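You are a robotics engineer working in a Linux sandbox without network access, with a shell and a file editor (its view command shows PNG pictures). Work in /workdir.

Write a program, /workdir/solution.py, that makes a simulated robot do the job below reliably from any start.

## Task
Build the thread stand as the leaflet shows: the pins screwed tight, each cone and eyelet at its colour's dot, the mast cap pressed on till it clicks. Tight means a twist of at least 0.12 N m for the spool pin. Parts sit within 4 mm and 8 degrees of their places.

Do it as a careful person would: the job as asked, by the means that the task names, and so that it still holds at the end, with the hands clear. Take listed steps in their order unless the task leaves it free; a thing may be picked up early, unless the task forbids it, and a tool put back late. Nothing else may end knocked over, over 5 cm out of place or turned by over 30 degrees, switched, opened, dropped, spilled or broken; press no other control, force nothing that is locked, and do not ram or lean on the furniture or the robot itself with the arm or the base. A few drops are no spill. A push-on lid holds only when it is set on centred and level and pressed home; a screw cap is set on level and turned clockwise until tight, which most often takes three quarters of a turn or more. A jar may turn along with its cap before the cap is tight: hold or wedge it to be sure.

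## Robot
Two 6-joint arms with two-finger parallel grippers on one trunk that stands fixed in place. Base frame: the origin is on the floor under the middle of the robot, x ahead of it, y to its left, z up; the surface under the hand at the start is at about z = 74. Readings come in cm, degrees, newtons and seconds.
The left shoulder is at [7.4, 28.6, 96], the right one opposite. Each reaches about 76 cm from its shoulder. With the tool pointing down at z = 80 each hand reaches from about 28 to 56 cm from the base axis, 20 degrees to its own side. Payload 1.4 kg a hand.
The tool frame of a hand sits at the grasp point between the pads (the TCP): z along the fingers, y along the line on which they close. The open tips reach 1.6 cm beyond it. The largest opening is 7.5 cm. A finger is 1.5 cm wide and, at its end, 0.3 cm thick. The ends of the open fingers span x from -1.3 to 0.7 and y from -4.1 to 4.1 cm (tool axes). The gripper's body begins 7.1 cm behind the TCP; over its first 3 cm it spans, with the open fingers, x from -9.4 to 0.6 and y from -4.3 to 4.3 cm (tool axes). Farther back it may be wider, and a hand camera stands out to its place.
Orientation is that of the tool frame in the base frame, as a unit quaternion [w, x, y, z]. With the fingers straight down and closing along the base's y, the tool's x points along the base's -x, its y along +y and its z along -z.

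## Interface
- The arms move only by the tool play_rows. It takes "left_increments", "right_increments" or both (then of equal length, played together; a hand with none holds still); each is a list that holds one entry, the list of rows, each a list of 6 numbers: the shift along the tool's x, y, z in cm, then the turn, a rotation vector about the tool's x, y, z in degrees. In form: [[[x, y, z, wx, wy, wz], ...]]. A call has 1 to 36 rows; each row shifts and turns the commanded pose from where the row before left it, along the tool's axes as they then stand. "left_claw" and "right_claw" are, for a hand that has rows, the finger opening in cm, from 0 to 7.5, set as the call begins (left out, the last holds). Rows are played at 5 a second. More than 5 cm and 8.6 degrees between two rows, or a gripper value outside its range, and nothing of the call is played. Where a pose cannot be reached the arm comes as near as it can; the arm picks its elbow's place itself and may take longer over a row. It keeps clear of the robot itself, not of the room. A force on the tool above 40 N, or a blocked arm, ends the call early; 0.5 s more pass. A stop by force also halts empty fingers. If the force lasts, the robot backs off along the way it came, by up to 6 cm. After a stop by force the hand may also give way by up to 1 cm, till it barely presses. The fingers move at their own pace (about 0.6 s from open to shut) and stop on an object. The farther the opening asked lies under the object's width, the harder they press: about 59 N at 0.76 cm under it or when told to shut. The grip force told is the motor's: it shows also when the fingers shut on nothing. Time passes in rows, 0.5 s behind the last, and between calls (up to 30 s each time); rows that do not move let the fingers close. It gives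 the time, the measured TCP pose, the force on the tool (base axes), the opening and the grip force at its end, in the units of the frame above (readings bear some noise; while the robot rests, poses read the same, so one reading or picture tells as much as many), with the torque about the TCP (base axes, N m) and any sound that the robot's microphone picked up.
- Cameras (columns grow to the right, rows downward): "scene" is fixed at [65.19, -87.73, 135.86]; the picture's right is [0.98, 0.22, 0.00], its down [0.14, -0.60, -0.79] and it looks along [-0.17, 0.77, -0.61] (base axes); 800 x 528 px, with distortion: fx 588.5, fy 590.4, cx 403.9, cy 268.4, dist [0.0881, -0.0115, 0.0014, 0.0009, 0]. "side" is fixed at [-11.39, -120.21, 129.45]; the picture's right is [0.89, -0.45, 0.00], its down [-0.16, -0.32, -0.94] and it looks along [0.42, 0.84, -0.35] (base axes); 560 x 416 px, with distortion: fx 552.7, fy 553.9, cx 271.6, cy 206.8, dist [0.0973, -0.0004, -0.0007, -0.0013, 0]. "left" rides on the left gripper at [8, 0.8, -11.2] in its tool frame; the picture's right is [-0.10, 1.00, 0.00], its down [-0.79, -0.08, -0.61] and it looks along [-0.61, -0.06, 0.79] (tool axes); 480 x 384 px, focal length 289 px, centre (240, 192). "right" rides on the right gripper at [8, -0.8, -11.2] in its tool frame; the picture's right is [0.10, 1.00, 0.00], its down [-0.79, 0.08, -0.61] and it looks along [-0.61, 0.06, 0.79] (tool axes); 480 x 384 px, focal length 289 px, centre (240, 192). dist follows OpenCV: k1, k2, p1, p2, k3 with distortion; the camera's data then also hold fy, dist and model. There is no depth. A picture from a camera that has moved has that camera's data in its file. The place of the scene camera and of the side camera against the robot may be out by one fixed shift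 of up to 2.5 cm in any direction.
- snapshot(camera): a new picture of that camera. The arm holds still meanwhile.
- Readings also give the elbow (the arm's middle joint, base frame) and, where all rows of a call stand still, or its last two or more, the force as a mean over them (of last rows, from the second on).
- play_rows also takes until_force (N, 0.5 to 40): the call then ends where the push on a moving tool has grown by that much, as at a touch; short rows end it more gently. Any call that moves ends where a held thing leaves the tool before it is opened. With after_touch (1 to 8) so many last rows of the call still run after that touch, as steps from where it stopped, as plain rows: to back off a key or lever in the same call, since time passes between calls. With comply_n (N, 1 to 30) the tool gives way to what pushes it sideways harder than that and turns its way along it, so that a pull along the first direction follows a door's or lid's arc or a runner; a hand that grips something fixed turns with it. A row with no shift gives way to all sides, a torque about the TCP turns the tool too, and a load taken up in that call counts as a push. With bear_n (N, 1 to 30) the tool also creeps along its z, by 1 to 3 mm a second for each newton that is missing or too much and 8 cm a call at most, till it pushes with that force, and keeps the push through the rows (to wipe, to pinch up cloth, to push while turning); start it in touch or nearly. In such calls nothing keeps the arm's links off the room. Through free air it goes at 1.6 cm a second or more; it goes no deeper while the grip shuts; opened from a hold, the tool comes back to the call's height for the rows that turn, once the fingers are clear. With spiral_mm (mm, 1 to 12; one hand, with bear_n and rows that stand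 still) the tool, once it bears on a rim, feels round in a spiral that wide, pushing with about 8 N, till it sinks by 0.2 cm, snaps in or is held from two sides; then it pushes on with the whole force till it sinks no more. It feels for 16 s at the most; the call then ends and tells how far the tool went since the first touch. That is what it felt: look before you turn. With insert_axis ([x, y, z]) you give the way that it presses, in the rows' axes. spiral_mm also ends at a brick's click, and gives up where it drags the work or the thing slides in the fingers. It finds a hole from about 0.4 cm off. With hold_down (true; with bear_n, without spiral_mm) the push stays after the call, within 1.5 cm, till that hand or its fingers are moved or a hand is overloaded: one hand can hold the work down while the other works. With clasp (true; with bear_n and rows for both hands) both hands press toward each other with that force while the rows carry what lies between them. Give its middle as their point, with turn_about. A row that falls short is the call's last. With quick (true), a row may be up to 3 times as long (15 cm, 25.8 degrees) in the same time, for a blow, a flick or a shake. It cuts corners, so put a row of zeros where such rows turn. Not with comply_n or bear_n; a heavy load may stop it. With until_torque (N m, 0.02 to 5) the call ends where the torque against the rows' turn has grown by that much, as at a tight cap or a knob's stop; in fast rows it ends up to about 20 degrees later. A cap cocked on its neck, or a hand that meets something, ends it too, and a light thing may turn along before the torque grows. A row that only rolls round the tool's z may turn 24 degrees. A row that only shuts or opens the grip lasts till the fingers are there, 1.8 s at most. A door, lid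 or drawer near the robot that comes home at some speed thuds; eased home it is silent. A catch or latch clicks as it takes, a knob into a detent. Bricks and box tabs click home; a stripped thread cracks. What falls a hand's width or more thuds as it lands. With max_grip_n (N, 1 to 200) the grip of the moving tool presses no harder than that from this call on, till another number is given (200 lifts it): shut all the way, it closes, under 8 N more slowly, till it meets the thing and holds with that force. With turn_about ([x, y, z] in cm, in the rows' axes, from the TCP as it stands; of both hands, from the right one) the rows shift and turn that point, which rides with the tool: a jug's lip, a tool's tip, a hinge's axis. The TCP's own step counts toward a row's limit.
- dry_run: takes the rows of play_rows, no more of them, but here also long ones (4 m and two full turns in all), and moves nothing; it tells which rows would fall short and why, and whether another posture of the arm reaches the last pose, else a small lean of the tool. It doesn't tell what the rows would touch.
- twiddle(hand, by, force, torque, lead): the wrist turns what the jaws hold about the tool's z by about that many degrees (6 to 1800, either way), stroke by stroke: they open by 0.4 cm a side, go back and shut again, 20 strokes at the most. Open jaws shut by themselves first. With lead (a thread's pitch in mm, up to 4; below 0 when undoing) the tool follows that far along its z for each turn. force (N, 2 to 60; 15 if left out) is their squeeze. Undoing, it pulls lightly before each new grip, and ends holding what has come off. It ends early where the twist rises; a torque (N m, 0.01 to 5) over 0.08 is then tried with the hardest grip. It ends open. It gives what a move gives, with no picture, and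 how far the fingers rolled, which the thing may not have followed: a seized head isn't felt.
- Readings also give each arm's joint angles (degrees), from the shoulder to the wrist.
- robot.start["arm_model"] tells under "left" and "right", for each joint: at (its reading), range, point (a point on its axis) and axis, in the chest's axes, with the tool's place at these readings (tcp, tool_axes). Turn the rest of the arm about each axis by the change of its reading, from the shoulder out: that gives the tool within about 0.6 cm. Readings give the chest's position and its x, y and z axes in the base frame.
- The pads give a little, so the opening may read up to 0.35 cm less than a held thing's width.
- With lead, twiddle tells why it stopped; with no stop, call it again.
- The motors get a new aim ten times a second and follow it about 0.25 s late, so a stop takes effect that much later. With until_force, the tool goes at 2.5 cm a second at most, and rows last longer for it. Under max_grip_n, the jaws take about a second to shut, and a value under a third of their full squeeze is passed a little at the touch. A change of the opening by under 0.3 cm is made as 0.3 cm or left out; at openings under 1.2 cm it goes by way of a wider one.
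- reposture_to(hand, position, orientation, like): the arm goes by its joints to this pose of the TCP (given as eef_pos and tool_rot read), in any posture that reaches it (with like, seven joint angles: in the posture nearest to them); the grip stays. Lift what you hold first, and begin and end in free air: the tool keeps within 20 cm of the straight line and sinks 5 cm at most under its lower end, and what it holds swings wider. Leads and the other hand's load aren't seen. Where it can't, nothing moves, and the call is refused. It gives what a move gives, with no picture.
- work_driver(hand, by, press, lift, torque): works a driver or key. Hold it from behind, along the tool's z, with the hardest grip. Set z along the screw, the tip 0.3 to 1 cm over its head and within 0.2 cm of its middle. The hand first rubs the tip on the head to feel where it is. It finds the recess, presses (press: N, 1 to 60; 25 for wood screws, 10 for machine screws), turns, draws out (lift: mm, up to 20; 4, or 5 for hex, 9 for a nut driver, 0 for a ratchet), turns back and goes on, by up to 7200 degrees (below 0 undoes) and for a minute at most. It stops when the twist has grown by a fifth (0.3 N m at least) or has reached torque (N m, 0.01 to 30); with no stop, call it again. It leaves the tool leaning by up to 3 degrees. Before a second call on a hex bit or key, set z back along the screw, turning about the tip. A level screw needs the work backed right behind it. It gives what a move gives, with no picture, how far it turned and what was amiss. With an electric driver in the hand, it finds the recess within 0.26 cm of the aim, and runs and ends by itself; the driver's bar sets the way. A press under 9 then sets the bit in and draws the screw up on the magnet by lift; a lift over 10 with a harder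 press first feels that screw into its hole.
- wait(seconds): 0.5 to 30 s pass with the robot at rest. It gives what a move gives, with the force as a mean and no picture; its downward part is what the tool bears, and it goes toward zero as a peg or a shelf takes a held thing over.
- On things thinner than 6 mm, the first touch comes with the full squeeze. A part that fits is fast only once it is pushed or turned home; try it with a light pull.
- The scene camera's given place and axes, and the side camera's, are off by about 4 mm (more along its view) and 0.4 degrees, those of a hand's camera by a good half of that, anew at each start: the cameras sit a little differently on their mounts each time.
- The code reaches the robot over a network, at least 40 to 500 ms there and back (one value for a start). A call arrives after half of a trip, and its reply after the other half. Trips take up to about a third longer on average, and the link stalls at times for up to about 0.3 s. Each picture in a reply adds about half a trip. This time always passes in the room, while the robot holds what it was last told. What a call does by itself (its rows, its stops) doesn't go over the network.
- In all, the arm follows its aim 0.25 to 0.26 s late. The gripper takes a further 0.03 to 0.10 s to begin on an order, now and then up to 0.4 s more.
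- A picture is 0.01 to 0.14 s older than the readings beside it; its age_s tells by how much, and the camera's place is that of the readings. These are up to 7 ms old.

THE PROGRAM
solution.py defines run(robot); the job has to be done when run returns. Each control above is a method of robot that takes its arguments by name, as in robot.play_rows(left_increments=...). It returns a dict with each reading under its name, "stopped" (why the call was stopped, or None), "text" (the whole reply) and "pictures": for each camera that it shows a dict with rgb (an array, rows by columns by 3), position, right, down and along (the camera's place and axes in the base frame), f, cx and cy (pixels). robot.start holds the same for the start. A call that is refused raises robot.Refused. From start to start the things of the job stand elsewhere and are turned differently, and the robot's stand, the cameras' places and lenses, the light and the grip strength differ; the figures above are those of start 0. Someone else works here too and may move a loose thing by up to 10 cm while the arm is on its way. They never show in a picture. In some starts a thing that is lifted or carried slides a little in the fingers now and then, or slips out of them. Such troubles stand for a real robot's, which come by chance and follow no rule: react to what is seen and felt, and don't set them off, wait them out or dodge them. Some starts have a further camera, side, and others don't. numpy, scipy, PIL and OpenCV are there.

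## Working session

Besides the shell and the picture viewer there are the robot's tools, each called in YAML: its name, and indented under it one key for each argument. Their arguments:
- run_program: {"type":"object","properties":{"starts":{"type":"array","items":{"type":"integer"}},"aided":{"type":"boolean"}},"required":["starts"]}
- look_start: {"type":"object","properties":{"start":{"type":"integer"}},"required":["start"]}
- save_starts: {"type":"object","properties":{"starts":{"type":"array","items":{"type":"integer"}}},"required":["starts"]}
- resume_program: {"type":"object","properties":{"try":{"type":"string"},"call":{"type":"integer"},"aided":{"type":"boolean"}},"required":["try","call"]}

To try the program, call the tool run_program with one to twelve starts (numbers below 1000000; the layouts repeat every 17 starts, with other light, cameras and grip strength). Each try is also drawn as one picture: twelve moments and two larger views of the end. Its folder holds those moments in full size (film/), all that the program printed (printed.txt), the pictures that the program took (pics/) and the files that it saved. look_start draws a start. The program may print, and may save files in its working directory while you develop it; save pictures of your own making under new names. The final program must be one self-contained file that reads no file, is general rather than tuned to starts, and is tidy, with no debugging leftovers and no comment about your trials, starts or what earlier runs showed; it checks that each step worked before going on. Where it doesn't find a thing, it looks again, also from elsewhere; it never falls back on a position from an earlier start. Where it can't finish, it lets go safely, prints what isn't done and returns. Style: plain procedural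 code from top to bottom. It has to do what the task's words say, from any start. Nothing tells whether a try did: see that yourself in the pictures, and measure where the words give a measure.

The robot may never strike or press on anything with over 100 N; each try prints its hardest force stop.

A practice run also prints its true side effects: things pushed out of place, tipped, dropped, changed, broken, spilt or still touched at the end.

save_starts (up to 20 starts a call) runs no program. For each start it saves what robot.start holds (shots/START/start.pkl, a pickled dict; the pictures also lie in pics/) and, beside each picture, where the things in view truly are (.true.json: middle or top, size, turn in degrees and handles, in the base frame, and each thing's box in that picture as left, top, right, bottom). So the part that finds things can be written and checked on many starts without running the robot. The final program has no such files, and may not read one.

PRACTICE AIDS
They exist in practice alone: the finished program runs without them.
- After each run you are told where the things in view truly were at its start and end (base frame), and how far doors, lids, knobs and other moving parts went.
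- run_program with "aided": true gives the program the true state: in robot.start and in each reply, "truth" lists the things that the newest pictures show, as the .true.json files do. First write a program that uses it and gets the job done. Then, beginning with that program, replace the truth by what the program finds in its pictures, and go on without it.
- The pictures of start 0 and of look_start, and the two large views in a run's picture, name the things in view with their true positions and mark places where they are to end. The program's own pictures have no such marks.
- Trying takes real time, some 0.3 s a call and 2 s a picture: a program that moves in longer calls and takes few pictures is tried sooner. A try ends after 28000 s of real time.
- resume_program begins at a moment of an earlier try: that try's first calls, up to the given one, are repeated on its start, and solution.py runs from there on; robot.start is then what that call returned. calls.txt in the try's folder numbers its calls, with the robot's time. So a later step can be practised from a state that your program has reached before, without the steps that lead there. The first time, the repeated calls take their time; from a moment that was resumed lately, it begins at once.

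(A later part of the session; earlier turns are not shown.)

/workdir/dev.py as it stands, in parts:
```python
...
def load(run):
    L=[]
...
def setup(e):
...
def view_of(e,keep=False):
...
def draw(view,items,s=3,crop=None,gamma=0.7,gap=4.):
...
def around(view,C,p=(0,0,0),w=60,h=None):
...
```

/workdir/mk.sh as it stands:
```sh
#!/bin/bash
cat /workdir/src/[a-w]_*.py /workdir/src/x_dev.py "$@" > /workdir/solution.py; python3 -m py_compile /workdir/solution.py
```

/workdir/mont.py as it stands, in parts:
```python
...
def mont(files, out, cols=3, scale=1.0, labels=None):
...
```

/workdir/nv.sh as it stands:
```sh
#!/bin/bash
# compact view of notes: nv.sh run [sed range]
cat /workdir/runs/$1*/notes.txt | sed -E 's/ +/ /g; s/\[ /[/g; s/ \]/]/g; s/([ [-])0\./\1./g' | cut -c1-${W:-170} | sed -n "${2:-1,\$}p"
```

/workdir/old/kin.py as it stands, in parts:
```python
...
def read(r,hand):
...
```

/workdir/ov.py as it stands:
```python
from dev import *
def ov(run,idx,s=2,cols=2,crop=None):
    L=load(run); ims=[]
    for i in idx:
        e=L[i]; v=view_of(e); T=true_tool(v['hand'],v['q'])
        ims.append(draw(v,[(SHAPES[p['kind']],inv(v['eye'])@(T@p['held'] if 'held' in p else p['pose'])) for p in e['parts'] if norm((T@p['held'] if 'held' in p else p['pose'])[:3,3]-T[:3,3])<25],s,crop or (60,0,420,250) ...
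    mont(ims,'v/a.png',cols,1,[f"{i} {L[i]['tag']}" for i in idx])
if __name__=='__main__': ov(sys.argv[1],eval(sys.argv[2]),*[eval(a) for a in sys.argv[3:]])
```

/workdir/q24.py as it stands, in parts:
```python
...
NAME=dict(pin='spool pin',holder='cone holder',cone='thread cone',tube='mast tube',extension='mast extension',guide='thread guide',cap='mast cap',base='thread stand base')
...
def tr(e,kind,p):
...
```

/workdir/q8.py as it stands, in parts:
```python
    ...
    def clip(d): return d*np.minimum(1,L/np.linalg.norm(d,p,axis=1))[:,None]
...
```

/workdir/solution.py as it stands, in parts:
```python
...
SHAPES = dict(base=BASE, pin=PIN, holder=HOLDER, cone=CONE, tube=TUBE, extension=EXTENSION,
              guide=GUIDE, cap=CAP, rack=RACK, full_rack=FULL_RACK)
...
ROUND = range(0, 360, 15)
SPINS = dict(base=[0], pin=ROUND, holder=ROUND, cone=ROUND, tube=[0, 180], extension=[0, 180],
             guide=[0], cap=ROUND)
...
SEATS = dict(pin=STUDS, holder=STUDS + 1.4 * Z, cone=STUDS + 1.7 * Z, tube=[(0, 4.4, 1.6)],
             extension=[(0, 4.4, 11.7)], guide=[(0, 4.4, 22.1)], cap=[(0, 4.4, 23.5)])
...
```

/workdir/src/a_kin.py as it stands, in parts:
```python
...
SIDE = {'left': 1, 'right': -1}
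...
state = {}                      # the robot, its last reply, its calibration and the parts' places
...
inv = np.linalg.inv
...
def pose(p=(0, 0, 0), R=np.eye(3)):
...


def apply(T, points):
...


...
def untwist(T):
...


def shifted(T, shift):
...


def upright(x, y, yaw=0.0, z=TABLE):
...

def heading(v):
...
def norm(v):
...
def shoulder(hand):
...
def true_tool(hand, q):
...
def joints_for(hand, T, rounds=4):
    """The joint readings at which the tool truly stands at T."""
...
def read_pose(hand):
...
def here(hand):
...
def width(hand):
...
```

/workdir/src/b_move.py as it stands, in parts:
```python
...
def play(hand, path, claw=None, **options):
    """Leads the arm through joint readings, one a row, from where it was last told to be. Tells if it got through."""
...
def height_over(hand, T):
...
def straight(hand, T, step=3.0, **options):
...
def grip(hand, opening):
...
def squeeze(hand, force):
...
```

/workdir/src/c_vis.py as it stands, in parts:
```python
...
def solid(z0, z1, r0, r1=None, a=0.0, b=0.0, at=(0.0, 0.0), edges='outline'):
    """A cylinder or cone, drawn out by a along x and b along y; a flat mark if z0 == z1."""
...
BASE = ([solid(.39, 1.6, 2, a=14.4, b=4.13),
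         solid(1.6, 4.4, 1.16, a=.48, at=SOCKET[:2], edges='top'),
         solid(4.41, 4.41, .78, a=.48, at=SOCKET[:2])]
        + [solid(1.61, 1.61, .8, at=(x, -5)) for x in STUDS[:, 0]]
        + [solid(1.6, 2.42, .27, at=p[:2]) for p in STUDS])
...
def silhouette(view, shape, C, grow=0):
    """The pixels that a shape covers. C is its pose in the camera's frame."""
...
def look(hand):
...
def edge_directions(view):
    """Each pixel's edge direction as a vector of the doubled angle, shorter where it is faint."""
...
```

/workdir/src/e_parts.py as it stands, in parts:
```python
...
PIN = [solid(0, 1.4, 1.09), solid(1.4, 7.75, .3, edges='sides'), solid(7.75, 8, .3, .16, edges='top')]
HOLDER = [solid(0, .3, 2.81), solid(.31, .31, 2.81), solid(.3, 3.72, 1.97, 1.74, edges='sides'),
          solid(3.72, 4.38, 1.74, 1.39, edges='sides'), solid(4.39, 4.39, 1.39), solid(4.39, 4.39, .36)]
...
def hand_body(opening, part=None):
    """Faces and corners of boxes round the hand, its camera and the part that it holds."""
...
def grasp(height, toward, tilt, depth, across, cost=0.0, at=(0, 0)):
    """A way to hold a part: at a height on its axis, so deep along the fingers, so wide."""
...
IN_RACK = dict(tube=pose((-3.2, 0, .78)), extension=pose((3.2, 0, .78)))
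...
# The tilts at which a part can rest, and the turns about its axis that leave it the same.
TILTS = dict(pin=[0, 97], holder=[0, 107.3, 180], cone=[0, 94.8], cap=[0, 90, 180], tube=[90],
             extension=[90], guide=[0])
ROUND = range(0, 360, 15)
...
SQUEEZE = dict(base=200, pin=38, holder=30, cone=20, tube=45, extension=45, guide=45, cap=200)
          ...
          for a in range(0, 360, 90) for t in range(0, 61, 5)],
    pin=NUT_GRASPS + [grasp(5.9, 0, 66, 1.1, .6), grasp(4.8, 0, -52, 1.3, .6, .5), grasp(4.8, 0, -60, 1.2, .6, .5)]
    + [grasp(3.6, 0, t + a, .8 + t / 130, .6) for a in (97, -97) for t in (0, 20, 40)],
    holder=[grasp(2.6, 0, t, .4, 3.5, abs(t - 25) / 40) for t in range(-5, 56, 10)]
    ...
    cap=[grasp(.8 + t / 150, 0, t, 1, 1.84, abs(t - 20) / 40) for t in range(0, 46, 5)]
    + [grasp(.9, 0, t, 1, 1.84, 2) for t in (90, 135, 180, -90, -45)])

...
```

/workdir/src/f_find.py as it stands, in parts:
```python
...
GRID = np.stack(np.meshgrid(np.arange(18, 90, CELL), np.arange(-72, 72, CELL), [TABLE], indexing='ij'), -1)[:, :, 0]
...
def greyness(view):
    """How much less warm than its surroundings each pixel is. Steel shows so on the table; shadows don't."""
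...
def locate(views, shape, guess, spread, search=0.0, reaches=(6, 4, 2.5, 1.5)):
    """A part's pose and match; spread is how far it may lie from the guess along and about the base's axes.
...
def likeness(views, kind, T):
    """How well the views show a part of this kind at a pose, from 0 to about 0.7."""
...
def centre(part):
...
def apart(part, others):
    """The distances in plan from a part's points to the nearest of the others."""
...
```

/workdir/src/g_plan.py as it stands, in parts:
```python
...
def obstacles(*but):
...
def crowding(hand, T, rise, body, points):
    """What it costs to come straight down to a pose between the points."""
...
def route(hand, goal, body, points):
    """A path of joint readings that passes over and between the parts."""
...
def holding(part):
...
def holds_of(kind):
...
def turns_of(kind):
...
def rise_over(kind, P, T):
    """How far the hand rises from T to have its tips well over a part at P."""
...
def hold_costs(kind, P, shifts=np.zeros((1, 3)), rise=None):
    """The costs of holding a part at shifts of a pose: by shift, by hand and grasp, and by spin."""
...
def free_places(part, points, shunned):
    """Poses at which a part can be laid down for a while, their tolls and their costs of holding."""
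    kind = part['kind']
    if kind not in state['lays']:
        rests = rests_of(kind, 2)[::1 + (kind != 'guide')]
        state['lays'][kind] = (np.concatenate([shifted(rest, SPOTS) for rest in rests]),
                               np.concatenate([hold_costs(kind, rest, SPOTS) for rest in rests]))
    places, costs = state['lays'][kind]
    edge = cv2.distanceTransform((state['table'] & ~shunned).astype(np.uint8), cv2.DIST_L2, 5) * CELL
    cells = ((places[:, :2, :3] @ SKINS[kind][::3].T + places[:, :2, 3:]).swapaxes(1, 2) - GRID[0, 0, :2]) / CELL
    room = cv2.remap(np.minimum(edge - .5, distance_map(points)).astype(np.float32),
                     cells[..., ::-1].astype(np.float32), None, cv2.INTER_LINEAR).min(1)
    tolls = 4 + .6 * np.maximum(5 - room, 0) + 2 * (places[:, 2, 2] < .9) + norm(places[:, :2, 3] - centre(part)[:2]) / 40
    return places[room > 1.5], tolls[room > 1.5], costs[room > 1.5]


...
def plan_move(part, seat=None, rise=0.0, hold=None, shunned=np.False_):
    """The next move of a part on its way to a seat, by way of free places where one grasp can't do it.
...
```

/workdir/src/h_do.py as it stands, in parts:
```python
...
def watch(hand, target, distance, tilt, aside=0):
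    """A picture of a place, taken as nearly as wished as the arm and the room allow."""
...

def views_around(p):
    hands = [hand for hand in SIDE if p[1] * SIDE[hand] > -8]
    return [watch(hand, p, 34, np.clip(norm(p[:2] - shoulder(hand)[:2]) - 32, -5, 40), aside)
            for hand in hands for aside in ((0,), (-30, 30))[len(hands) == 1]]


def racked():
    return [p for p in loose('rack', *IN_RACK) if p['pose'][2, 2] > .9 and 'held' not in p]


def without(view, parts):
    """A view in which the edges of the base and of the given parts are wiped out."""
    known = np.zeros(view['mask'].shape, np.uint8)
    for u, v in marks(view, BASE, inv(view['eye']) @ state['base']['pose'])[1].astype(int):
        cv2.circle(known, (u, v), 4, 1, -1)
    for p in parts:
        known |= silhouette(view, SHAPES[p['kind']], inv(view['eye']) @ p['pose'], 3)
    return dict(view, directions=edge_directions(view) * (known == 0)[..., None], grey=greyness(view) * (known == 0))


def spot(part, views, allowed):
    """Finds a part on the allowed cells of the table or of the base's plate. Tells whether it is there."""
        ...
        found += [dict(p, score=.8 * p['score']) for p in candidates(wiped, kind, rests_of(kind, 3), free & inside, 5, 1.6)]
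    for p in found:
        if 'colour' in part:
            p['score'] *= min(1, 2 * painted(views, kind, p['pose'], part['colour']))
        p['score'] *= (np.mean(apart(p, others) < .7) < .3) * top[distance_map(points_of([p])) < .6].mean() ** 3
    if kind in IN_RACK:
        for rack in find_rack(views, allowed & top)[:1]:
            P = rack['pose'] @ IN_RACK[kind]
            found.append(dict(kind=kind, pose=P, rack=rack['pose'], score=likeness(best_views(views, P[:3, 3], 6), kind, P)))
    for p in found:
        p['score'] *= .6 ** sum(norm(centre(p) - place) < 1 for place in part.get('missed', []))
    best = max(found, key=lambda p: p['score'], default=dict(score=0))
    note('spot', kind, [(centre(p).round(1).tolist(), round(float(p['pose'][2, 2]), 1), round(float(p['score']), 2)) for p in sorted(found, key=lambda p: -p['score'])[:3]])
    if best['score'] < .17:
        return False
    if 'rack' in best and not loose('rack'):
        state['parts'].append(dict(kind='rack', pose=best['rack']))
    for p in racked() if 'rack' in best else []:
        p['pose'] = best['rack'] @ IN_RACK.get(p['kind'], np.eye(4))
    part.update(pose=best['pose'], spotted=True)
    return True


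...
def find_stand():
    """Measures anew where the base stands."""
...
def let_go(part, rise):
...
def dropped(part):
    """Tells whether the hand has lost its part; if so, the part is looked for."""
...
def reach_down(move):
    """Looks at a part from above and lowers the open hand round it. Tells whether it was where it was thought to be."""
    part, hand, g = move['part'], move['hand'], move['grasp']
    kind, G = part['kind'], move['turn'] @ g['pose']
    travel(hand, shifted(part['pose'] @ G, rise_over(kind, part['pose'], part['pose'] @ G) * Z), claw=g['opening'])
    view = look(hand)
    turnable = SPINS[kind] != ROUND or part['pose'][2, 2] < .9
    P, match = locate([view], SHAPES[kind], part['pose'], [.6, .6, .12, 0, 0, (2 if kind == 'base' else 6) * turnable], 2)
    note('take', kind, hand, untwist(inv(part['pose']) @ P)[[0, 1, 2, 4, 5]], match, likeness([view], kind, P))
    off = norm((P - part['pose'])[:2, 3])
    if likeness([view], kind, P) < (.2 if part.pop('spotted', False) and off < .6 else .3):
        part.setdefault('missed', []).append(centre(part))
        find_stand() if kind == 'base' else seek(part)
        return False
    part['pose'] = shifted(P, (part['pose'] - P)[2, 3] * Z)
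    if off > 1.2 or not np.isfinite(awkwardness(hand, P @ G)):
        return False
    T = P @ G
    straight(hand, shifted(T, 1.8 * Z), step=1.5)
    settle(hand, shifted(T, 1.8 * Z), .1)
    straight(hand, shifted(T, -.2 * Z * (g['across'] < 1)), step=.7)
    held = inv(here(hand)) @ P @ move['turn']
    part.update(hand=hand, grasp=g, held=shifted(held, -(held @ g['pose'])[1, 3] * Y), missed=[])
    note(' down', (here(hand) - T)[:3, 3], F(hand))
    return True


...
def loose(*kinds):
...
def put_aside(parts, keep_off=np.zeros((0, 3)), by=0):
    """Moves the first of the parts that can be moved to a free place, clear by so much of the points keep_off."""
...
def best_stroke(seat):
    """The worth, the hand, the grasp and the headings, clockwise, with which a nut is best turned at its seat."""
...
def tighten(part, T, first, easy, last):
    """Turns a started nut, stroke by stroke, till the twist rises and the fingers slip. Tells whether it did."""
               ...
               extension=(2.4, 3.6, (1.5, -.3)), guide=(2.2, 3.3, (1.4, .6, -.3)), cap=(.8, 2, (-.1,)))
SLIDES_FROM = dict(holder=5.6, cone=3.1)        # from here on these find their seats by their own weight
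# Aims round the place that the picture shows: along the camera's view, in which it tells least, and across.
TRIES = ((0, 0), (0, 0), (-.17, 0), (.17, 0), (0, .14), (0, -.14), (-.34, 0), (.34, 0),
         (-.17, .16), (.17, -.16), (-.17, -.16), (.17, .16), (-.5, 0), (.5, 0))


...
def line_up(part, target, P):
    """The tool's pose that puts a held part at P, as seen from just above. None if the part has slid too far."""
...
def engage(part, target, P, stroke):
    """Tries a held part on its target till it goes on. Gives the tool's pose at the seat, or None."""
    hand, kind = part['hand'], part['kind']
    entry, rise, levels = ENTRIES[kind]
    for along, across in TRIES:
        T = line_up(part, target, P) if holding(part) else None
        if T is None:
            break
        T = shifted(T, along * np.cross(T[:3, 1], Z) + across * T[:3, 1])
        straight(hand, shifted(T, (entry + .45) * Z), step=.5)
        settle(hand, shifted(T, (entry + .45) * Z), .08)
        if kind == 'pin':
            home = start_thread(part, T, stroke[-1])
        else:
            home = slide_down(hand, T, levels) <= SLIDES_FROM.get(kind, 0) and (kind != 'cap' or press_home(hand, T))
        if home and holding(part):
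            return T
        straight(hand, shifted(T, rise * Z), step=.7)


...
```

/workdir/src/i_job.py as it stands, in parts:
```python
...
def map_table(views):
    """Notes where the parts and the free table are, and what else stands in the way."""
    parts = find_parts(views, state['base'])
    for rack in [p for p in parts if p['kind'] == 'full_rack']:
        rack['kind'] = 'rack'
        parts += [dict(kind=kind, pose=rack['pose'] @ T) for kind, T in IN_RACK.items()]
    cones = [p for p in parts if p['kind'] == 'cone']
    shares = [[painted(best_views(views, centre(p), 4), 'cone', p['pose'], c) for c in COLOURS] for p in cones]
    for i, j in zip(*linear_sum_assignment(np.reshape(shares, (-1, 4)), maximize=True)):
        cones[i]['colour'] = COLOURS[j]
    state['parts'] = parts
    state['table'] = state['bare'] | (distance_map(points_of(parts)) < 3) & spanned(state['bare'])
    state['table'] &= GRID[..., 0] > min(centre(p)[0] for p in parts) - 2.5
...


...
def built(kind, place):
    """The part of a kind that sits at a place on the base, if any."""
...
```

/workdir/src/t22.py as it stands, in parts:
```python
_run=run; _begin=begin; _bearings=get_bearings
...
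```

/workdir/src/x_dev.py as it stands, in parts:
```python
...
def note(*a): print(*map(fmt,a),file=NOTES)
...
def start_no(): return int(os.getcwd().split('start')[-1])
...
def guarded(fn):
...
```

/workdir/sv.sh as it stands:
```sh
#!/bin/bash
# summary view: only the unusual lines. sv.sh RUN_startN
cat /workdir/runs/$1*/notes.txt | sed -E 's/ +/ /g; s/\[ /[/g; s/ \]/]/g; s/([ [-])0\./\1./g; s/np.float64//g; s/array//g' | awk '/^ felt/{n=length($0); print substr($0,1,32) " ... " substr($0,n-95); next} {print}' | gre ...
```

```bash
cd /workdir && python3 - <<'E'
s=open('src/h_do.py').read()
s=s.replace('''    return dict(view, directions=edge_directions(view) * (known == 0)[..., None], grey=greyness(view) * (known == 0))''','''    steel = (known == 0) & ~silhouette(view, BASE, inv(view['eye']) @ state['base']['pose'], 4)
    return dict(view, directions=edge_directions(view) * (known == 0)[..., None], grey=greyness(view) * steel)''')
open('src/h_do.py','w').write(s)
E
cat > q30.py <<'E'
from q24 import *
import time
def groups(run):
    L=load(run); G=[];cur=[]
    for i,e in enumerate(L):
        if e['tag']=='watch' and e['parts']: cur.append(i)
        else:
            if len(cur)>1: G.append(cur)
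            cur=[]
    if len(cur)>1: G.append(cur)
    return L,G
def set_state(run,e):
    f=sorted(glob.glob(f'runs/{run}*/s*.pkl'),key=lambda f:float(f.split('/s')[-1][:-4]))
    st=pickle.load(open(f[0] if f else glob.glob(f"runs/*_start{run.split('start')[1]}/s*.pkl")[0],'rb'))
    state.update(st); setup(e); state['parts']=[dict(p) for p in e['parts']]; state['base']=state['parts'][0]; state['lays']={}
def lost(e):
    """parts whose believed place is off, with truth"""
    out=[]
    for kind in NAME:
        P=[p for p in state['parts'] if p['kind']==kind]; T=[t for t in e['truth'] if t['name']==NAME[kind]]
        if not P or not T or kind=='base': continue
        D=np.array([[norm((centre(p)-t['centre'])*[1,1,.5]) for t in T] for p in P])
        for i,j in zip(*linear_sum_assignment(np.minimum(D,8))):
            if D[i,j]>.9 and 'seat' not in P[i]: out.append((P[i],T[j]))
    return out
def test(run,idx,L):
    e=L[idx[0]]; set_state(run,e); V=[view_of(L[i],True) for i in idx]
    for part,t in lost(e):
        N=[]; dev.note=lambda *a:N.append(a); part.pop('missed',0); t0=time.time()
        spot(part,V,norm((GRID-centre(part))[...,:2])<14)
        print(run,idx,part['kind'],t['centre'],t['tilt'],'OK ' if norm(centre(part)-t['centre'])<1 else 'BAD',N[-1][2],f'{time.time()-t0:.0f}s')
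if __name__=='__main__':
  for d in sorted(glob.glob('runs/%s_*'%sys.argv[1])):
    run=os.path.basename(d); L,G=groups(run)
    for g in G:
        for k in range(0,min(len(g),6)-1,2): test(run,g[k:k+2],L)
E
python3 q30.py '03[34]' 2>&1 | cut -c1-200 | head -40
```

```text
033_start35 [67, 68] holder [55.6, 14.4, 76.2] 0 OK  [([55.7, 14.5, 76.2], 1.0, 0.47), ([56.9, 14.1, 76.1], -0.3, 0.31), ([53.6, 14.4, 76.1], -0.3, 0.31)] 1s
033_start37 [39, 40] pin [40.1, 21.3, 74.7] 97 BAD [([51.0, 20.5, 77.9], 1.0, 0.0), ([50.4, 18.4, 74.8], -0.1, 0.0), ([50.5, 18.4, 74.8], -0.1, 0.0)] 1s
033_start37 [46, 47] pin [40.1, 21.3, 74.7] 97 BAD [([42.8, 16.6, 74.8], -0.1, 0.04), ([41.6, 14.7, 74.8], -0.1, 0.04), ([40.9, 17.9, 74.8], -0.1, 0.02)] 2s
033_start37 [49, 50] pin [40.1, 21.3, 74.7] 97 OK  [([40.5, 21.5, 74.8], -0.1, 0.67), ([40.5, 21.5, 74.8], -0.1, 0.19), ([27.2, 19.4, 74.8], -0.1, 0.13)] 6s
033_start37 [51, 52] pin [40.1, 21.3, 74.7] 97 OK  [([39.9, 21.6, 74.8], -0.1, 0.58), ([39.9, 22.4, 74.8], -0.1, 0.2), ([39.9, 26.0, 77.9], 1.0, 0.13)] 3s
033_start37 [53, 54] pin [40.1, 21.3, 74.7] 97 BAD [([50.5, 18.6, 74.8], -0.1, 0.05), ([53.4, 20.5, 74.8], -0.1, 0.02), ([51.2, 19.4, 74.8], -0.1, 0.01)] 2s
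033_start37 [70, 71] pin [44.7, -13.7, 75.0] 93 BAD [([43.5, -12.6, 74.8], -0.1, 0.13), ([44.8, -12.2, 74.8], -0.1, 0.12), ([35.3, -20.7, 74.8], -0.1, 0.0)] 4s
033_start37 [75, 76] pin [36.6, 19.0, 74.8] 97 OK  [([36.9, 19.6, 74.8], -0.1, 0.43), ([36.6, 19.3, 74.8], -0.1, 0.26), ([35.0, 15.8, 74.8], -0.1, 0.11)] 3s
033_start37 [78, 79] pin [36.9, 18.7, 74.8] 97 OK  [([37.0, 19.1, 74.8], -0.1, 0.63), ([36.6, 18.5, 74.8], -0.1, 0.22), ([35.4, 15.2, 74.8], -0.1, 0.15)] 3s
034_start36 [69, 70] holder [33.2, 34.5, 76.1] 107 OK  [([33.1, 34.4, 76.1], -0.3, 0.55), ([32.6, 35.4, 76.1], -0.3, 0.29), ([34.4, 35.5, 76.1], -0.3, 0.24)] 1s
034_start38 [59, 60] holder [46.2, 35.5, 76.2] 0 OK  [([46.5, 35.3, 76.2], 1.0, 0.48), ([47.5, 33.7, 76.1], -0.3, 0.36), ([44.5, 35.0, 76.2], -1.0, 0.31)] 1s
034_start39 [67, 68] pin [44.1, 26.2, 78.0] 0 BAD [([58.5, 5.6, 77.9], 1.0, 0.07), ([57.7, 6.7, 74.8], -0.1, 0.06), ([59.6, 3.6, 77.9], 1.0, 0.04)] 3s
034_start39 [79, 80] pin [36.5, 26.2, 74.8] 97 OK  [([36.5, 26.0, 74.8], -0.1, 0.55), ([43.8, 26.6, 77.9], 1.0, 0.45), ([46.0, 26.0, 74.8], -0.1, 0.3)] 3s
034_start39 [79, 80] pin [43.7, 26.7, 78.0] 0 BAD [([52.1, 12.6, 74.8], -0.1, 0.04), ([45.8, -3.6, 74.8], -0.1, 0.03), ([45.5, -1.6, 74.8], -0.1, 0.03)] 2s
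034_start39 [82, 83] pin [49.7, 27.3, 74.9] 95 OK  [([48.9, 27.0, 74.8], -0.1, 0.29), ([47.0, 27.1, 77.9], 1.0, 0.2), ([48.9, 25.5, 74.8], -0.1, 0.16)] 3s
034_start39 [82, 83] pin [54.1, 29.8, 4.0] 0 BAD [([46.6, 0.5, 77.9], 1.0, 0.07), ([51.6, 12.1, 74.8], -0.1, 0.06), ([51.5, 11.1, 77.9], 1.0, 0.05)] 2s
034_start39 [85, 86] pin [52.4, 27.6, 74.8] 97 BAD [([50.0, 24.6, 74.8], -0.1, 0.2), ([55.0, 21.3, 74.8], -0.1, 0.19), ([53.6, 21.8, 74.8], -0.1, 0.18)] 3s
034_start39 [85, 86] pin [54.1, 29.8, 4.0] 0 BAD [([51.5, 11.0, 77.9], 1.0, 0.06), ([59.0, 4.0, 77.9], 1.0, 0.04), ([51.6, 20.0, 74.8], -0.1, 0.04)] 3s
034_start39 [85, 86] holder [53.8, 22.8, 76.2] 0 OK  [([54.0, 22.8, 76.2], 1.0, 0.38), ([54.0, 24.6, 76.1], -0.3, 0.21), ([55.0, 24.5, 76.1], -0.3, 0.17)] 2s
034_start39 [87, 88] pin [52.4, 27.6, 74.8] 97 BAD [([50.5, 23.8, 74.8], -0.1, 0.34), ([55.1, 22.6, 74.8], -0.1, 0.25), ([55.2, 21.7, 74.8], -0.1, 0.18)] 3s
034_start39 [87, 88] pin [54.1, 29.8, 4.0] 0 BAD [([47.8, 9.4, 77.9], 1.0, 0.07), ([54.0, 18.6, 74.8], -0.1, 0.06), ([55.0, 18.1, 74.8], -0.1, 0.06)] 3s
034_start39 [87, 88] holder [53.8, 22.8, 76.2] 0 OK  [([54.0, 22.8, 76.2], 1.0, 0.33), ([55.0, 21.6, 76.1], -0.3, 0.21), ([56.0, 22.9, 76.1], -0.3, 0.18)] 2s
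034_start39 [90, 91] pin [52.4, 27.6, 74.8] 97 BAD [([50.5, 23.8, 74.8], -0.1, 0.26), ([50.0, 25.2, 74.8], -0.1, 0.23), ([53.3, 21.3, 74.8], -0.1, 0.14)] 3s
034_start39 [90, 91] pin [54.1, 29.8, 4.0] 0 BAD [([53.6, 21.4, 74.8], -0.1, 0.14), ([55.0, 22.1, 74.8], -0.1, 0.08), ([56.9, 22.8, 74.8], -0.1, 0.07)] 3s
034_start39 [90, 91] holder [53.8, 22.8, 76.2] 0 OK  [([54.0, 22.9, 76.2], 1.0, 0.36), ([54.5, 24.5, 76.1], -0.3, 0.22), ([55.4, 21.9, 76.1], -0.3, 0.15)] 1s
034_start39 [92, 93] pin [52.4, 27.6, 74.8] 97 BAD [([53.1, 22.0, 74.8], -0.1, 0.19), ([50.1, 24.1, 74.8], -0.1, 0.19), ([53.0, 21.5, 77.9], 1.0, 0.18)] 4s
034_start39 [92, 93] pin [54.1, 29.8, 4.0] 0 BAD [([51.6, 11.1, 77.9], 1.0, 0.06), ([59.1, 2.0, 77.9], 1.0, 0.05), ([50.7, 20.5, 74.8], -0.1, 0.04)] 4s
034_start39 [92, 93] holder [53.8, 22.8, 76.2] 0 BAD [([52.1, 23.0, 76.1], -0.3, 0.16), ([53.5, 23.9, 76.1], -0.3, 0.13), ([51.5, 24.0, 76.2], -1.0, 0.12)] 1s
034_start39 [96, 97] pin [52.4, 27.6, 74.8] 97 BAD [([53.2, 22.0, 74.8], -0.1, 0.22), ([54.4, 21.9, 74.8], -0.1, 0.17), ([49.9, 24.7, 74.8], -0.1, 0.17)] 3s
034_start39 [96, 97] pin [54.1, 29.8, 4.0] 0 BAD [([51.5, 11.0, 77.9], 1.0, 0.06), ([59.0, 4.0, 77.9], 1.0, 0.05), ([55.1, 10.9, 77.9], 1.0, 0.05)] 2s
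034_start39 [96, 97] holder [53.8, 22.8, 76.2] 0 BAD [([54.0, 23.9, 76.1], -0.3, 0.17), ([53.6, 22.8, 76.1], -0.3, 0.15), ([52.1, 24.4, 76.1], -0.3, 0.13)] 1s
034_start40 [80, 81] holder [54.6, -4.1, 84.9] 21 BAD [([65.9, 1.0, 76.1], -0.3, 0.29), ([64.5, -0.4, 76.2], -1.0, 0.27), ([64.5, -5.0, 76.1], -0.3, 0.26)] 1s
034_start41 [50, 51] pin [30.4, 12.4, 78.0] 0 OK  [([30.7, 12.5, 77.9], 1.0, 0.42), ([32.9, 13.2, 74.8], -0.1, 0.18), ([32.7, 10.4, 74.8], -0.1, 0.1)] 4s
034_start41 [107, 108] guide [61.1, -8.9, 74.7] 0 BAD [([53.2, -8.3, 74.7], 1.0, 0.04)] 1s
034_start42 [53, 54] pin [45.4, 3.1, 78.0] 0 OK  [([45.4, 3.0, 77.9], 1.0, 0.44), ([47.5, 2.1, 74.8], -0.1, 0.11), ([47.4, 3.9, 74.8], -0.1, 0.1)] 3s
034_start42 [58, 59] pin [45.4, 3.1, 78.0] 0 OK  [([45.6, 3.1, 77.9], 1.0, 0.42), ([48.2, 2.5, 74.8], -0.1, 0.1), ([47.3, 4.5, 74.8], -0.1, 0.09)] 3s
```

```bash
cd /workdir; ./nv.sh 034_start39 | grep -n -E "reach_down|^take|^move|^spot|DROP|!!" | cut -c1-140 | head -36; python3 ov.py 034_start39 "[63,64,74,75]" 2.5 2 "(110,0,370,200)"
```

```text
7: [34 reach_down t=166]
8:take guide left [-.02 .06 .01 -. .02] .89 .64
14: [36 reach_down t=197]
15:take base right [.03 .06 .1 . -.16] .85 .56
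22:move 12.07 False [44. 26. 78.] [40. 4. 74.] 66
23: [39 reach_down t=247]
24:take pin right [.86 1.38 . -. .] .81 .25
25:spot pin [([44.3, 26.2, 77.9], 1.0, .29), ([41.4, 25.5, 74.8], -.1, .11), ([46.1, 25.1, 74.8], -.1, .1)]
26:move 12.06 False [44. 26. 78.] [40. 4. 74.] 66
27: [42 reach_down t=278]
28:take pin right [.59 1.4 .02 . .] .74 .23
29:spot pin [([44.2, 26.2, 77.9], 1.0, .18), ([41.4, 26.0, 74.8], -.1, .11), ([46.0, 25.0, 74.8], -.1, .11)]
30:move 12.06 False [44. 26. 78.] [40. 4. 74.] 66
31: [45 reach_down t=310]
32:take pin right [.76 1.52 -. . .] .63 .25
33:spot pin [([41.3, 25.3, 74.8], -.1, .11), ([46.0, 25.0, 74.8], -.1, .11), ([44.3, 26.2, 77.9], 1.0, .1)]
34:spot pin [([46.3, 7.1, 74.8], -.1, .46), ([51.8, 10.9, 74.8], -.1, .37), ([53.8, -20.7, 74.8], -.1, .34)]
35:move 14.41 False [51. 44. 75.] [40. . 74.] 66
36: [64 reach_down t=406]
37:take pin left [.05 . .04 -.68 .08] .49 .77
42:move 5.52 True [40. . 78.] [52. -1. 76.] 20
43: [66 reach_down t=443]
44:take pin right [.11 .25 -. . -.] .86 .51
46: !! 452.80 {'stopped': 'stopped in row 4 (right hand): the held thing left the tool; the commanded pose is now the measured one', 'stoppe
47:DROPPED pin [39.77 .09 78.13] F=[0 1 0] M=[.02, -.01, .0] w=0.48 g=48
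48:spot pin [([39.6, -.2, 77.9], 1.0, .43), ([48.7, 8.5, 74.8], -.1, .27), ([50.2, 9.4, 74.8], -.1, .23)]
49:move 5.52 True [40. -. 78.] [52. -1. 76.] 20
50: [69 reach_down t=483]
51:take pin right [-.06 .05 . . -.] .79 .49
63:move 12.50 False [41. 15. 75.] [44. 18. 74.] 52
64: [72 reach_down t=778]
65:take pin left [-.19 .04 .4 -.47 .06] .62 .73
70:move 4.63 True [44. 18. 78.] [51. 7. 76.] 10
71: [74 reach_down t=807]
72:take pin left [-1.28 .03 . . .] .78 .51
73:move 4.63 True [45. 19. 78.] [51. 7. 76.] 10
```

```bash
cd /workdir && cat > q31.py <<'E'
from q24 import *
ims=[];nm=[]
for run,i in eval(sys.argv[1]):
    e=load(run)[i]; v=view_of(e); state['parts']=e['parts']; T=true_tool(v['hand'],v['q'])
    part=min((p for p in e['parts'] if 'seat' not in p),key=lambda p:norm((centre(p)-T[:3,3])[:2])); kind=part['kind']
    turnable = SPINS[kind] != ROUND or part['pose'][2, 2] < .9
    P, match = locate([v], SHAPES[kind], part['pose'], [.6, .6, .12, 0, 0, 6 * turnable], 2)
    print(kind,(P-part['pose'])[:3,3],match,likeness([v],kind,P),likeness([v],kind,part['pose']),tr(e,kind,centre(part))['centre'],centre(part))
    C=inv(v['eye']); ims.append(draw(v,[(SHAPES[kind],C@part['pose']),(SHAPES[kind],C@P)],3,around(v,C@P,(0,0,3),80,100))); nm.append(f'{run} {i}')
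mont(ims,'v/a.png',4,1,nm)
E
python3 q31.py "[('034_start39',39),('034_start39',42),('034_start39',45),('034_start39',74)]"
```

```text
pin [0.85 1.38 0.  ] 0.8103628 0.2501921442524969 0.17690213211425326 [44.1, 26.2, 78.0] [44.12 26.35 77.87]
pin [0.59 1.4  0.02] 0.7402711 0.23254369470320177 0.18647440959664877 [44.1, 26.2, 78.0] [44.28 26.21 77.87]
pin [ 0.75  1.52 -0.  ] 0.6298189 0.2530611516051922 0.18110311002511623 [44.1, 26.2, 78.0] [44.23 26.17 77.87]
pin [0.67 1.09 0.  ] 0.78333414 0.5054576837904761 0.008323061750125909 [44.5, 19.0, 78.0] [44.   18.   77.88]
```

View /workdir/v/a.png

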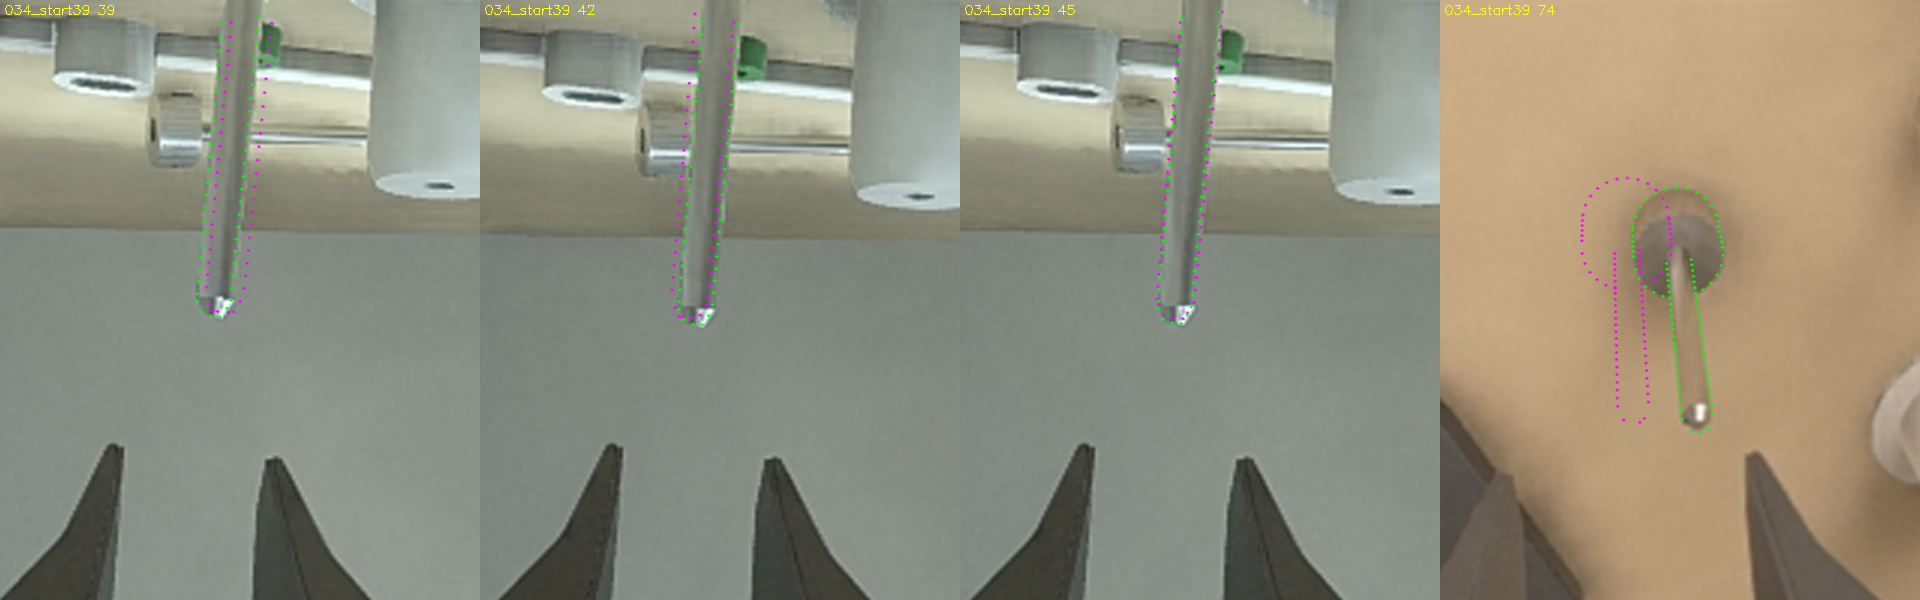

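```bash
cd /workdir && cat > p6.py <<'E'
from q30 import *
run='034_start42'; L=load(run); e=L[55]; set_state(run,e); dev.note=print
B=state['base']['pose']; print('base',B[:3,3],heading(B[:,0]))
part=loose('pin')[0]; print(centre(part),[ (p['kind'],centre(p).round(1).tolist(),apart(part,[p]).min().round(1)) for p in state['parts'] if p is not part and apart(part,[p]).min()<10])
place=[p for p in SEATS['pin'] if not built('pin',p)][0]; seat=B@pose(place); s=best_stroke(seat); print(seat[:3,3],s[0],s[1],s[2]['cost']*15)
c=hold_costs('pin',part['pose'])[0]; H=holds_of('pin'); pts=obstacles(part)
for k,(h,g) in enumerate(H):
    if np.isfinite(c[k]).any():
        cr=[crowding(h,T,rise_over('pin',part['pose'],T),g['body'],pts) for sp in range(24) if np.isfinite(c[k,sp]) for T in [part['pose']@turns_of('pin')[sp]@g['pose']]]
        print(h,round(np.degrees(np.arccos(-g['pose'][2,2]))),g['across'],c[k].min().round(1),len(cr),np.isfinite(cr).sum())
print(plan_move(part,seat,3,s[1:3])['cost'])
E
python3 p6.py
```

```text
base [ 54.05 -17.99  74.  ] 76.41305695726622
[45.4   3.   77.88] [('base', [54.1, -18.0, 76.2], np.float64(7.0)), ('guide', [35.4, -14.0, 74.7], np.float64(9.6)), ('holder', [38.7, 5.1, 76.2], np.float64(3.2))]
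[ 52.01 -29.84  75.6 ] 172.7165706233644 right 10.0
left 0 2.15 0.9 13 13
left 10 2.15 1.1 16 16
left 20 2.15 1.6 15 15
left 30 2.15 2.2 14 14
left 40 2.15 2.9 13 13
left 66 0.6 0.3 11 11
left 52 0.6 2.3 5 5
left 60 0.6 2.6 4 2
right 0 2.15 2.7 2 2
right 20 2.15 1.9 11 11
right 30 2.15 2.3 11 11
right 40 2.15 2.9 11 11
right 66 0.6 0.3 10 9
right 52 0.6 2.6 2 0
right 60 0.6 2.9 2 0
9.110607261085537
```

```bash
cd /workdir && ./nv.sh 034_start42 | tail -26 | cut -c1-150
```

```text
move 18.73 False [48. 4. 75.] [37. 15. 75.] 117
 [52 reach_down t=961]
take pin left [.15 -.03 -.11 -2.45 .3] .70 .69
 down [.1 .1 -.15] F=[-1 0 4] M=[-.03, .04, .0] w=2.39 g=0
 !! 969.00 {'stopped': 'stopped in row 6 (left hand): the held thing left the tool; the commanded pose is now the measured one', 'stopped in row 6 (le
DROPPED pin [44.22 6.09 90.91] F=[0 -1 -1] M=[-.02, -.02, .0] w=0.0 g=0
spot pin [([45.4, 3.0, 77.9], 1.0, .44), ([53.9, -2.8, 74.8], -.1, .33), ([57.2, -2.8, 74.8], -.1, .32)]
move 9.11 False [45. 3. 78.] [44. -4. 74.] 66
 [55 reach_down t=990]
take pin right [1.37 .72 -.01 . -.] .52 .18
spot pin [([54.4, -2.4, 74.8], -.1, .41), ([57.1, -2.9, 74.8], -.1, .38), ([51.3, -4.8, 74.8], -.1, .3)]
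spot pin [([57.1, -3.0, 74.8], -.1, .44), ([51.5, -4.8, 74.8], -.1, .35), ([61.6, -7.3, 74.8], -.1, .34)]
aside holder 5.65 [62.28 6.13 76.19] [57.5 18. 74.]
 [60 reach_down t=1050]
take holder left [-.2 .14 .14 -. -.] .79 .56
 down [-.06 -.01 .03] F=[-3 2 1] M=[.06, .06, .1] w=5.24 g=0
 [61 look_in_hand t=1059]
 held [-. .02 .01 .02 -.73 -.07] .84
 set [.15 .07 .12] F=[0 0 1] M=[-.01, .06, .02] w=3.61 g=28
aside cone 6.20 [60.28 -41.37 79.5] [39.5 18. 74.]
 [62 reach_down t=1076]
take cone right [-.01 -.16 .05 -. -.] .91 .61
 down [-.06 .02 -.01] F=[0 0 2] M=[-.02, .04, .02] w=6.19 g=0
 [63 look_in_hand t=1090]
 held [-.15 .05 -.12 . .58 -.05] .87
 set [.17 -.29 -.02] F=[-1 0 2] M=[-.13, .09, .0] w=4.64 g=16
```

```bash
cd /workdir && python3 - <<'E'
def rep(f,*pairs):
    s=open(f).read()
    for a,b in pairs:
        assert s.count(a)==1,(f,a,s.count(a)); s=s.replace(a,b)
    open(f,'w').write(s)
rep('src/e_parts.py',
("cap=[0, 90, 180], tube=[90],\n             extension=[90], guide=[0])","cap=[0, 90, 180], tube=[90, 0],\n             extension=[90, 0], guide=[0])"),
("[grasp(5.9, 0, 66, 1.1, .6), grasp(4.8, 0, -52, 1.3, .6, .5), grasp(4.8, 0, -60, 1.2, .6, .5)]",
 "[grasp(5.9, 0, 66, 1.1, .6, 2), grasp(4.8, 0, -52, 1.3, .6, 2.5), grasp(4.8, 0, -60, 1.2, .6, 2.5)]\n    + [grasp(6, 0, t, .6, .6, 3) for t in (20, 45)]"),
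("+ [grasp(3.6, 0, t + a, .8 + t / 130, .6) for","+ [grasp(3.6, 0, t + a, .8 + t / 130, .6, 2) for"),
("for t in (90, 135, 180, -90, -45)])","for t in (60, 75, 90, 135, 180, -90, -45)])"),
("solid(0, .3, 2.81), solid(.31, .31, 2.81)","solid(0, .3, 2.82), solid(.31, .31, 2.82)"))
rep('src/g_plan.py',
("    tolls = 4 + .6 * np.maximum(5 - room, 0) + 2 * (places[:, 2, 2] < .9) + norm(places[:, :2, 3] - centre(part)[:2]) / 40",
 "    unsteady = np.where(places[:, 2, 2] < .9, 2, dict(tube=4, extension=20).get(kind, 0))\n    tolls = 4 + .6 * np.maximum(5 - room, 0) + unsteady + norm(places[:, :2, 3] - centre(part)[:2]) / 40"))
rep('src/i_job.py',
("        rack['kind'] = 'rack'\n        parts += [dict(kind=kind, pose=rack['pose'] @ T) for","        rack.update(kind='rack', racked=True)\n        parts += [dict(kind=kind, pose=rack['pose'] @ T, racked=True) for"))
rep('src/h_do.py',
('''def racked():
    return [p for p in loose('rack', *IN_RACK) if p['pose'][2, 2] > .9 and 'held' not in p]


''',''),
("rack=rack['pose'], score=likeness(best_views","rack=rack['pose'], score=1.3 * likeness(best_views"),
('''    if 'rack' in best and not loose('rack'):
        state['parts'].append(dict(kind='rack', pose=best['rack']))
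    for p in racked() if 'rack' in best else []:
        p['pose'] = best['rack'] @ IN_RACK.get(p['kind'], np.eye(4))
    part.update(pose=best['pose'], spotted=True)
''','''    part.update(pose=best['pose'], spotted=True, racked='rack' in best)
    if part['racked'] and not loose('rack'):
        state['parts'].append(dict(kind='rack', racked=True))
    for p in state['parts']:
        if part['racked'] and p.get('racked'):
            p['pose'] = best['rack'] @ IN_RACK.get(p['kind'], np.eye(4))
'''),
('''def views_around(p):
    hands = [hand for hand in SIDE if p[1] * SIDE[hand] > -8]
    return [watch(hand, p, 34, np.clip(norm(p[:2] - shoulder(hand)[:2]) - 32, -5, 40), aside)
''','''def look_down_on(hand, p, distance, aside=0):
    return watch(hand, p, distance, np.clip(norm(p[:2] - shoulder(hand)[:2]) - 32, -5, 40), aside)


def views_around(p):
    hands = [hand for hand in SIDE if p[1] * SIDE[hand] > -8]
    return [look_down_on(hand, p, 34, aside)
'''),
('''    travel(hand, shifted(part['pose'] @ G, rise_over(kind, part['pose'], part['pose'] @ G) * Z), claw=g['opening'])
    view = look(hand)
    turnable = SPINS[kind] != ROUND or part['pose'][2, 2] < .9
    P, match = locate([view], SHAPES[kind], part['pose'], [.6, .6, .12, 0, 0, (2 if kind == 'base' else 6) * turnable], 2)
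    note('take', kind, hand, untwist(inv(part['pose']) @ P)[[0, 1, 2, 4, 5]], match, likeness([view], kind, P))
    off = norm((P - part['pose'])[:2, 3])
    if likeness([view], kind, P) < (.2 if part.pop('spotted', False) and off < .6 else .3):
''','''    above = shifted(part['pose'] @ G, rise_over(kind, part['pose'], part['pose'] @ G) * Z)
    _, down, along = apply(inv(above @ state['mount'][hand]), part['pose'][:3, 3])
    views = [] if down > -.55 * along or kind == 'base' else [look_down_on(hand, centre(part), 26)]
    travel(hand, above, claw=g['opening'])
    views.append(look(hand))
    turn = dict(base=2, guide=6).get(kind, 6 * (part['pose'][2, 2] < .9))
    P, match = locate(views, SHAPES[kind], part['pose'], [.6, .6, .12, 0, 0, turn], 2)
    note('take', kind, hand, len(views), untwist(inv(part['pose']) @ P)[[0, 1, 2, 4, 5]], match, likeness(views, kind, P))
    off = norm((P - part['pose'])[:2, 3])
    least = .2 if part.pop('spotted', False) and off < .6 else .3
    if likeness(views, kind, P) < least or part.get('racked') and off > 1.2:
'''),
("[1, 3] * Y), missed=[])","[1, 3] * Y), missed=[], racked=False)"),
("SLIDES_FROM = dict(holder=5.6, cone=3.1)","SLIDES_FROM = dict(holder=4.5, cone=3.1)"),
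('''# Aims round the place that the picture shows: along the camera's view, in which it tells least, and across.
TRIES = ((0, 0), (0, 0), (-.17, 0), (.17, 0), (0, .14), (0, -.14), (-.34, 0), (.34, 0),
         (-.17, .16), (.17, -.16), (-.17, -.16), (.17, .16), (-.5, 0), (.5, 0))
''','''# Aims round the place that the picture shows: along the camera's view, in which it tells least, across, and turned.
TRIES = ((0, 0, 0), (0, 0, 0), (-.16, 0, 0), (.16, 0, 0), (-.32, 0, 0), (.32, 0, 0), (0, .14, 0), (0, -.14, 0),
         (.08, 0, 8), (.08, 0, -8), (-.08, 0, 8), (-.08, 0, -8), (-.16, .15, 0), (.16, -.15, 0), (-.16, -.15, 0),
         (.16, .15, 0), (-.48, 0, 0), (.48, 0, 0), (0, 0, 15), (0, 0, -15))
'''),
('''    for along, across in TRIES:
        T = line_up(part, target, P) if holding(part) else None
        if T is None:
            break
''','''    for along, across, turn in TRIES:
        T = line_up(part, target, P @ upright(0, 0, turn, 0)) if holding(part) else None
        if T is None:
            if turn:
                continue
            break
'''),
('''        if T is None:
            if not dropped(part):
                put_aside([part])
            find_stand()
            continue
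        if stroke:
            part['slack'] = not tighten(part, T, *stroke)
        else:
            straight(hand, shifted(T, max(height_over(hand, T) - .1, 0) * Z), step=.7)
        let_go(part, rise_over(kind, P, T))
''','''        if T is None and (holding(part) or kind not in SLIDES_FROM or norm((here(hand) @ part['held'] - P)[:2, 3]) > 1):
            if not dropped(part):
                put_aside([part])
            find_stand()
            continue
        if stroke:
            part['slack'] = not tighten(part, T, *stroke)
        elif T is not None:
            straight(hand, shifted(T, max(height_over(hand, T) - .1, 0) * Z), step=.7)
        let_go(part, rise_over(kind, P, P @ inv(part['held'])))
'''))
E
cat > src/t23.py <<'E'
_travel=travel; RNG=np.random.default_rng(start_no()); DROP=dict(pin=.12,holder=.3,cone=.35,tube=.4,extension=.4,guide=.3,cap=.5)
def travel(hand,T,part=None,claw=None):
    if part and not part.get('injected') and RNG.random()<DROP[part['kind']] and state['busy']==hand:
        part['injected']=True; state['told'][hand]=read_pose(hand)
        path=route(hand,joints_for(hand,T),hand_body(width(hand),part),obstacles(part))
        play(hand,path[:max(1,int(len(path)*RNG.uniform(.1,.75)))]); note('INJECT',part['kind'])
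        grip(hand,width(hand)+2.5); squeeze(hand,SQUEEZE[part['kind']]); return
    _travel(hand,T,part,claw)
def run(robot): guarded(lambda:_run(robot))
E
./mk.sh src/t23.py; sed -i 's/DONE|MAPPED|/DONE|MAPPED|INJECT|/' sv.sh; (while true; do free -m | awk '/Mem/{print $3}'; uptime | sed 's/.*average//'; sleep 120; done > v/mem.txt 2>&1 &) ; python3 p6.py | tail -1
```

```text
11.060892785215405
```

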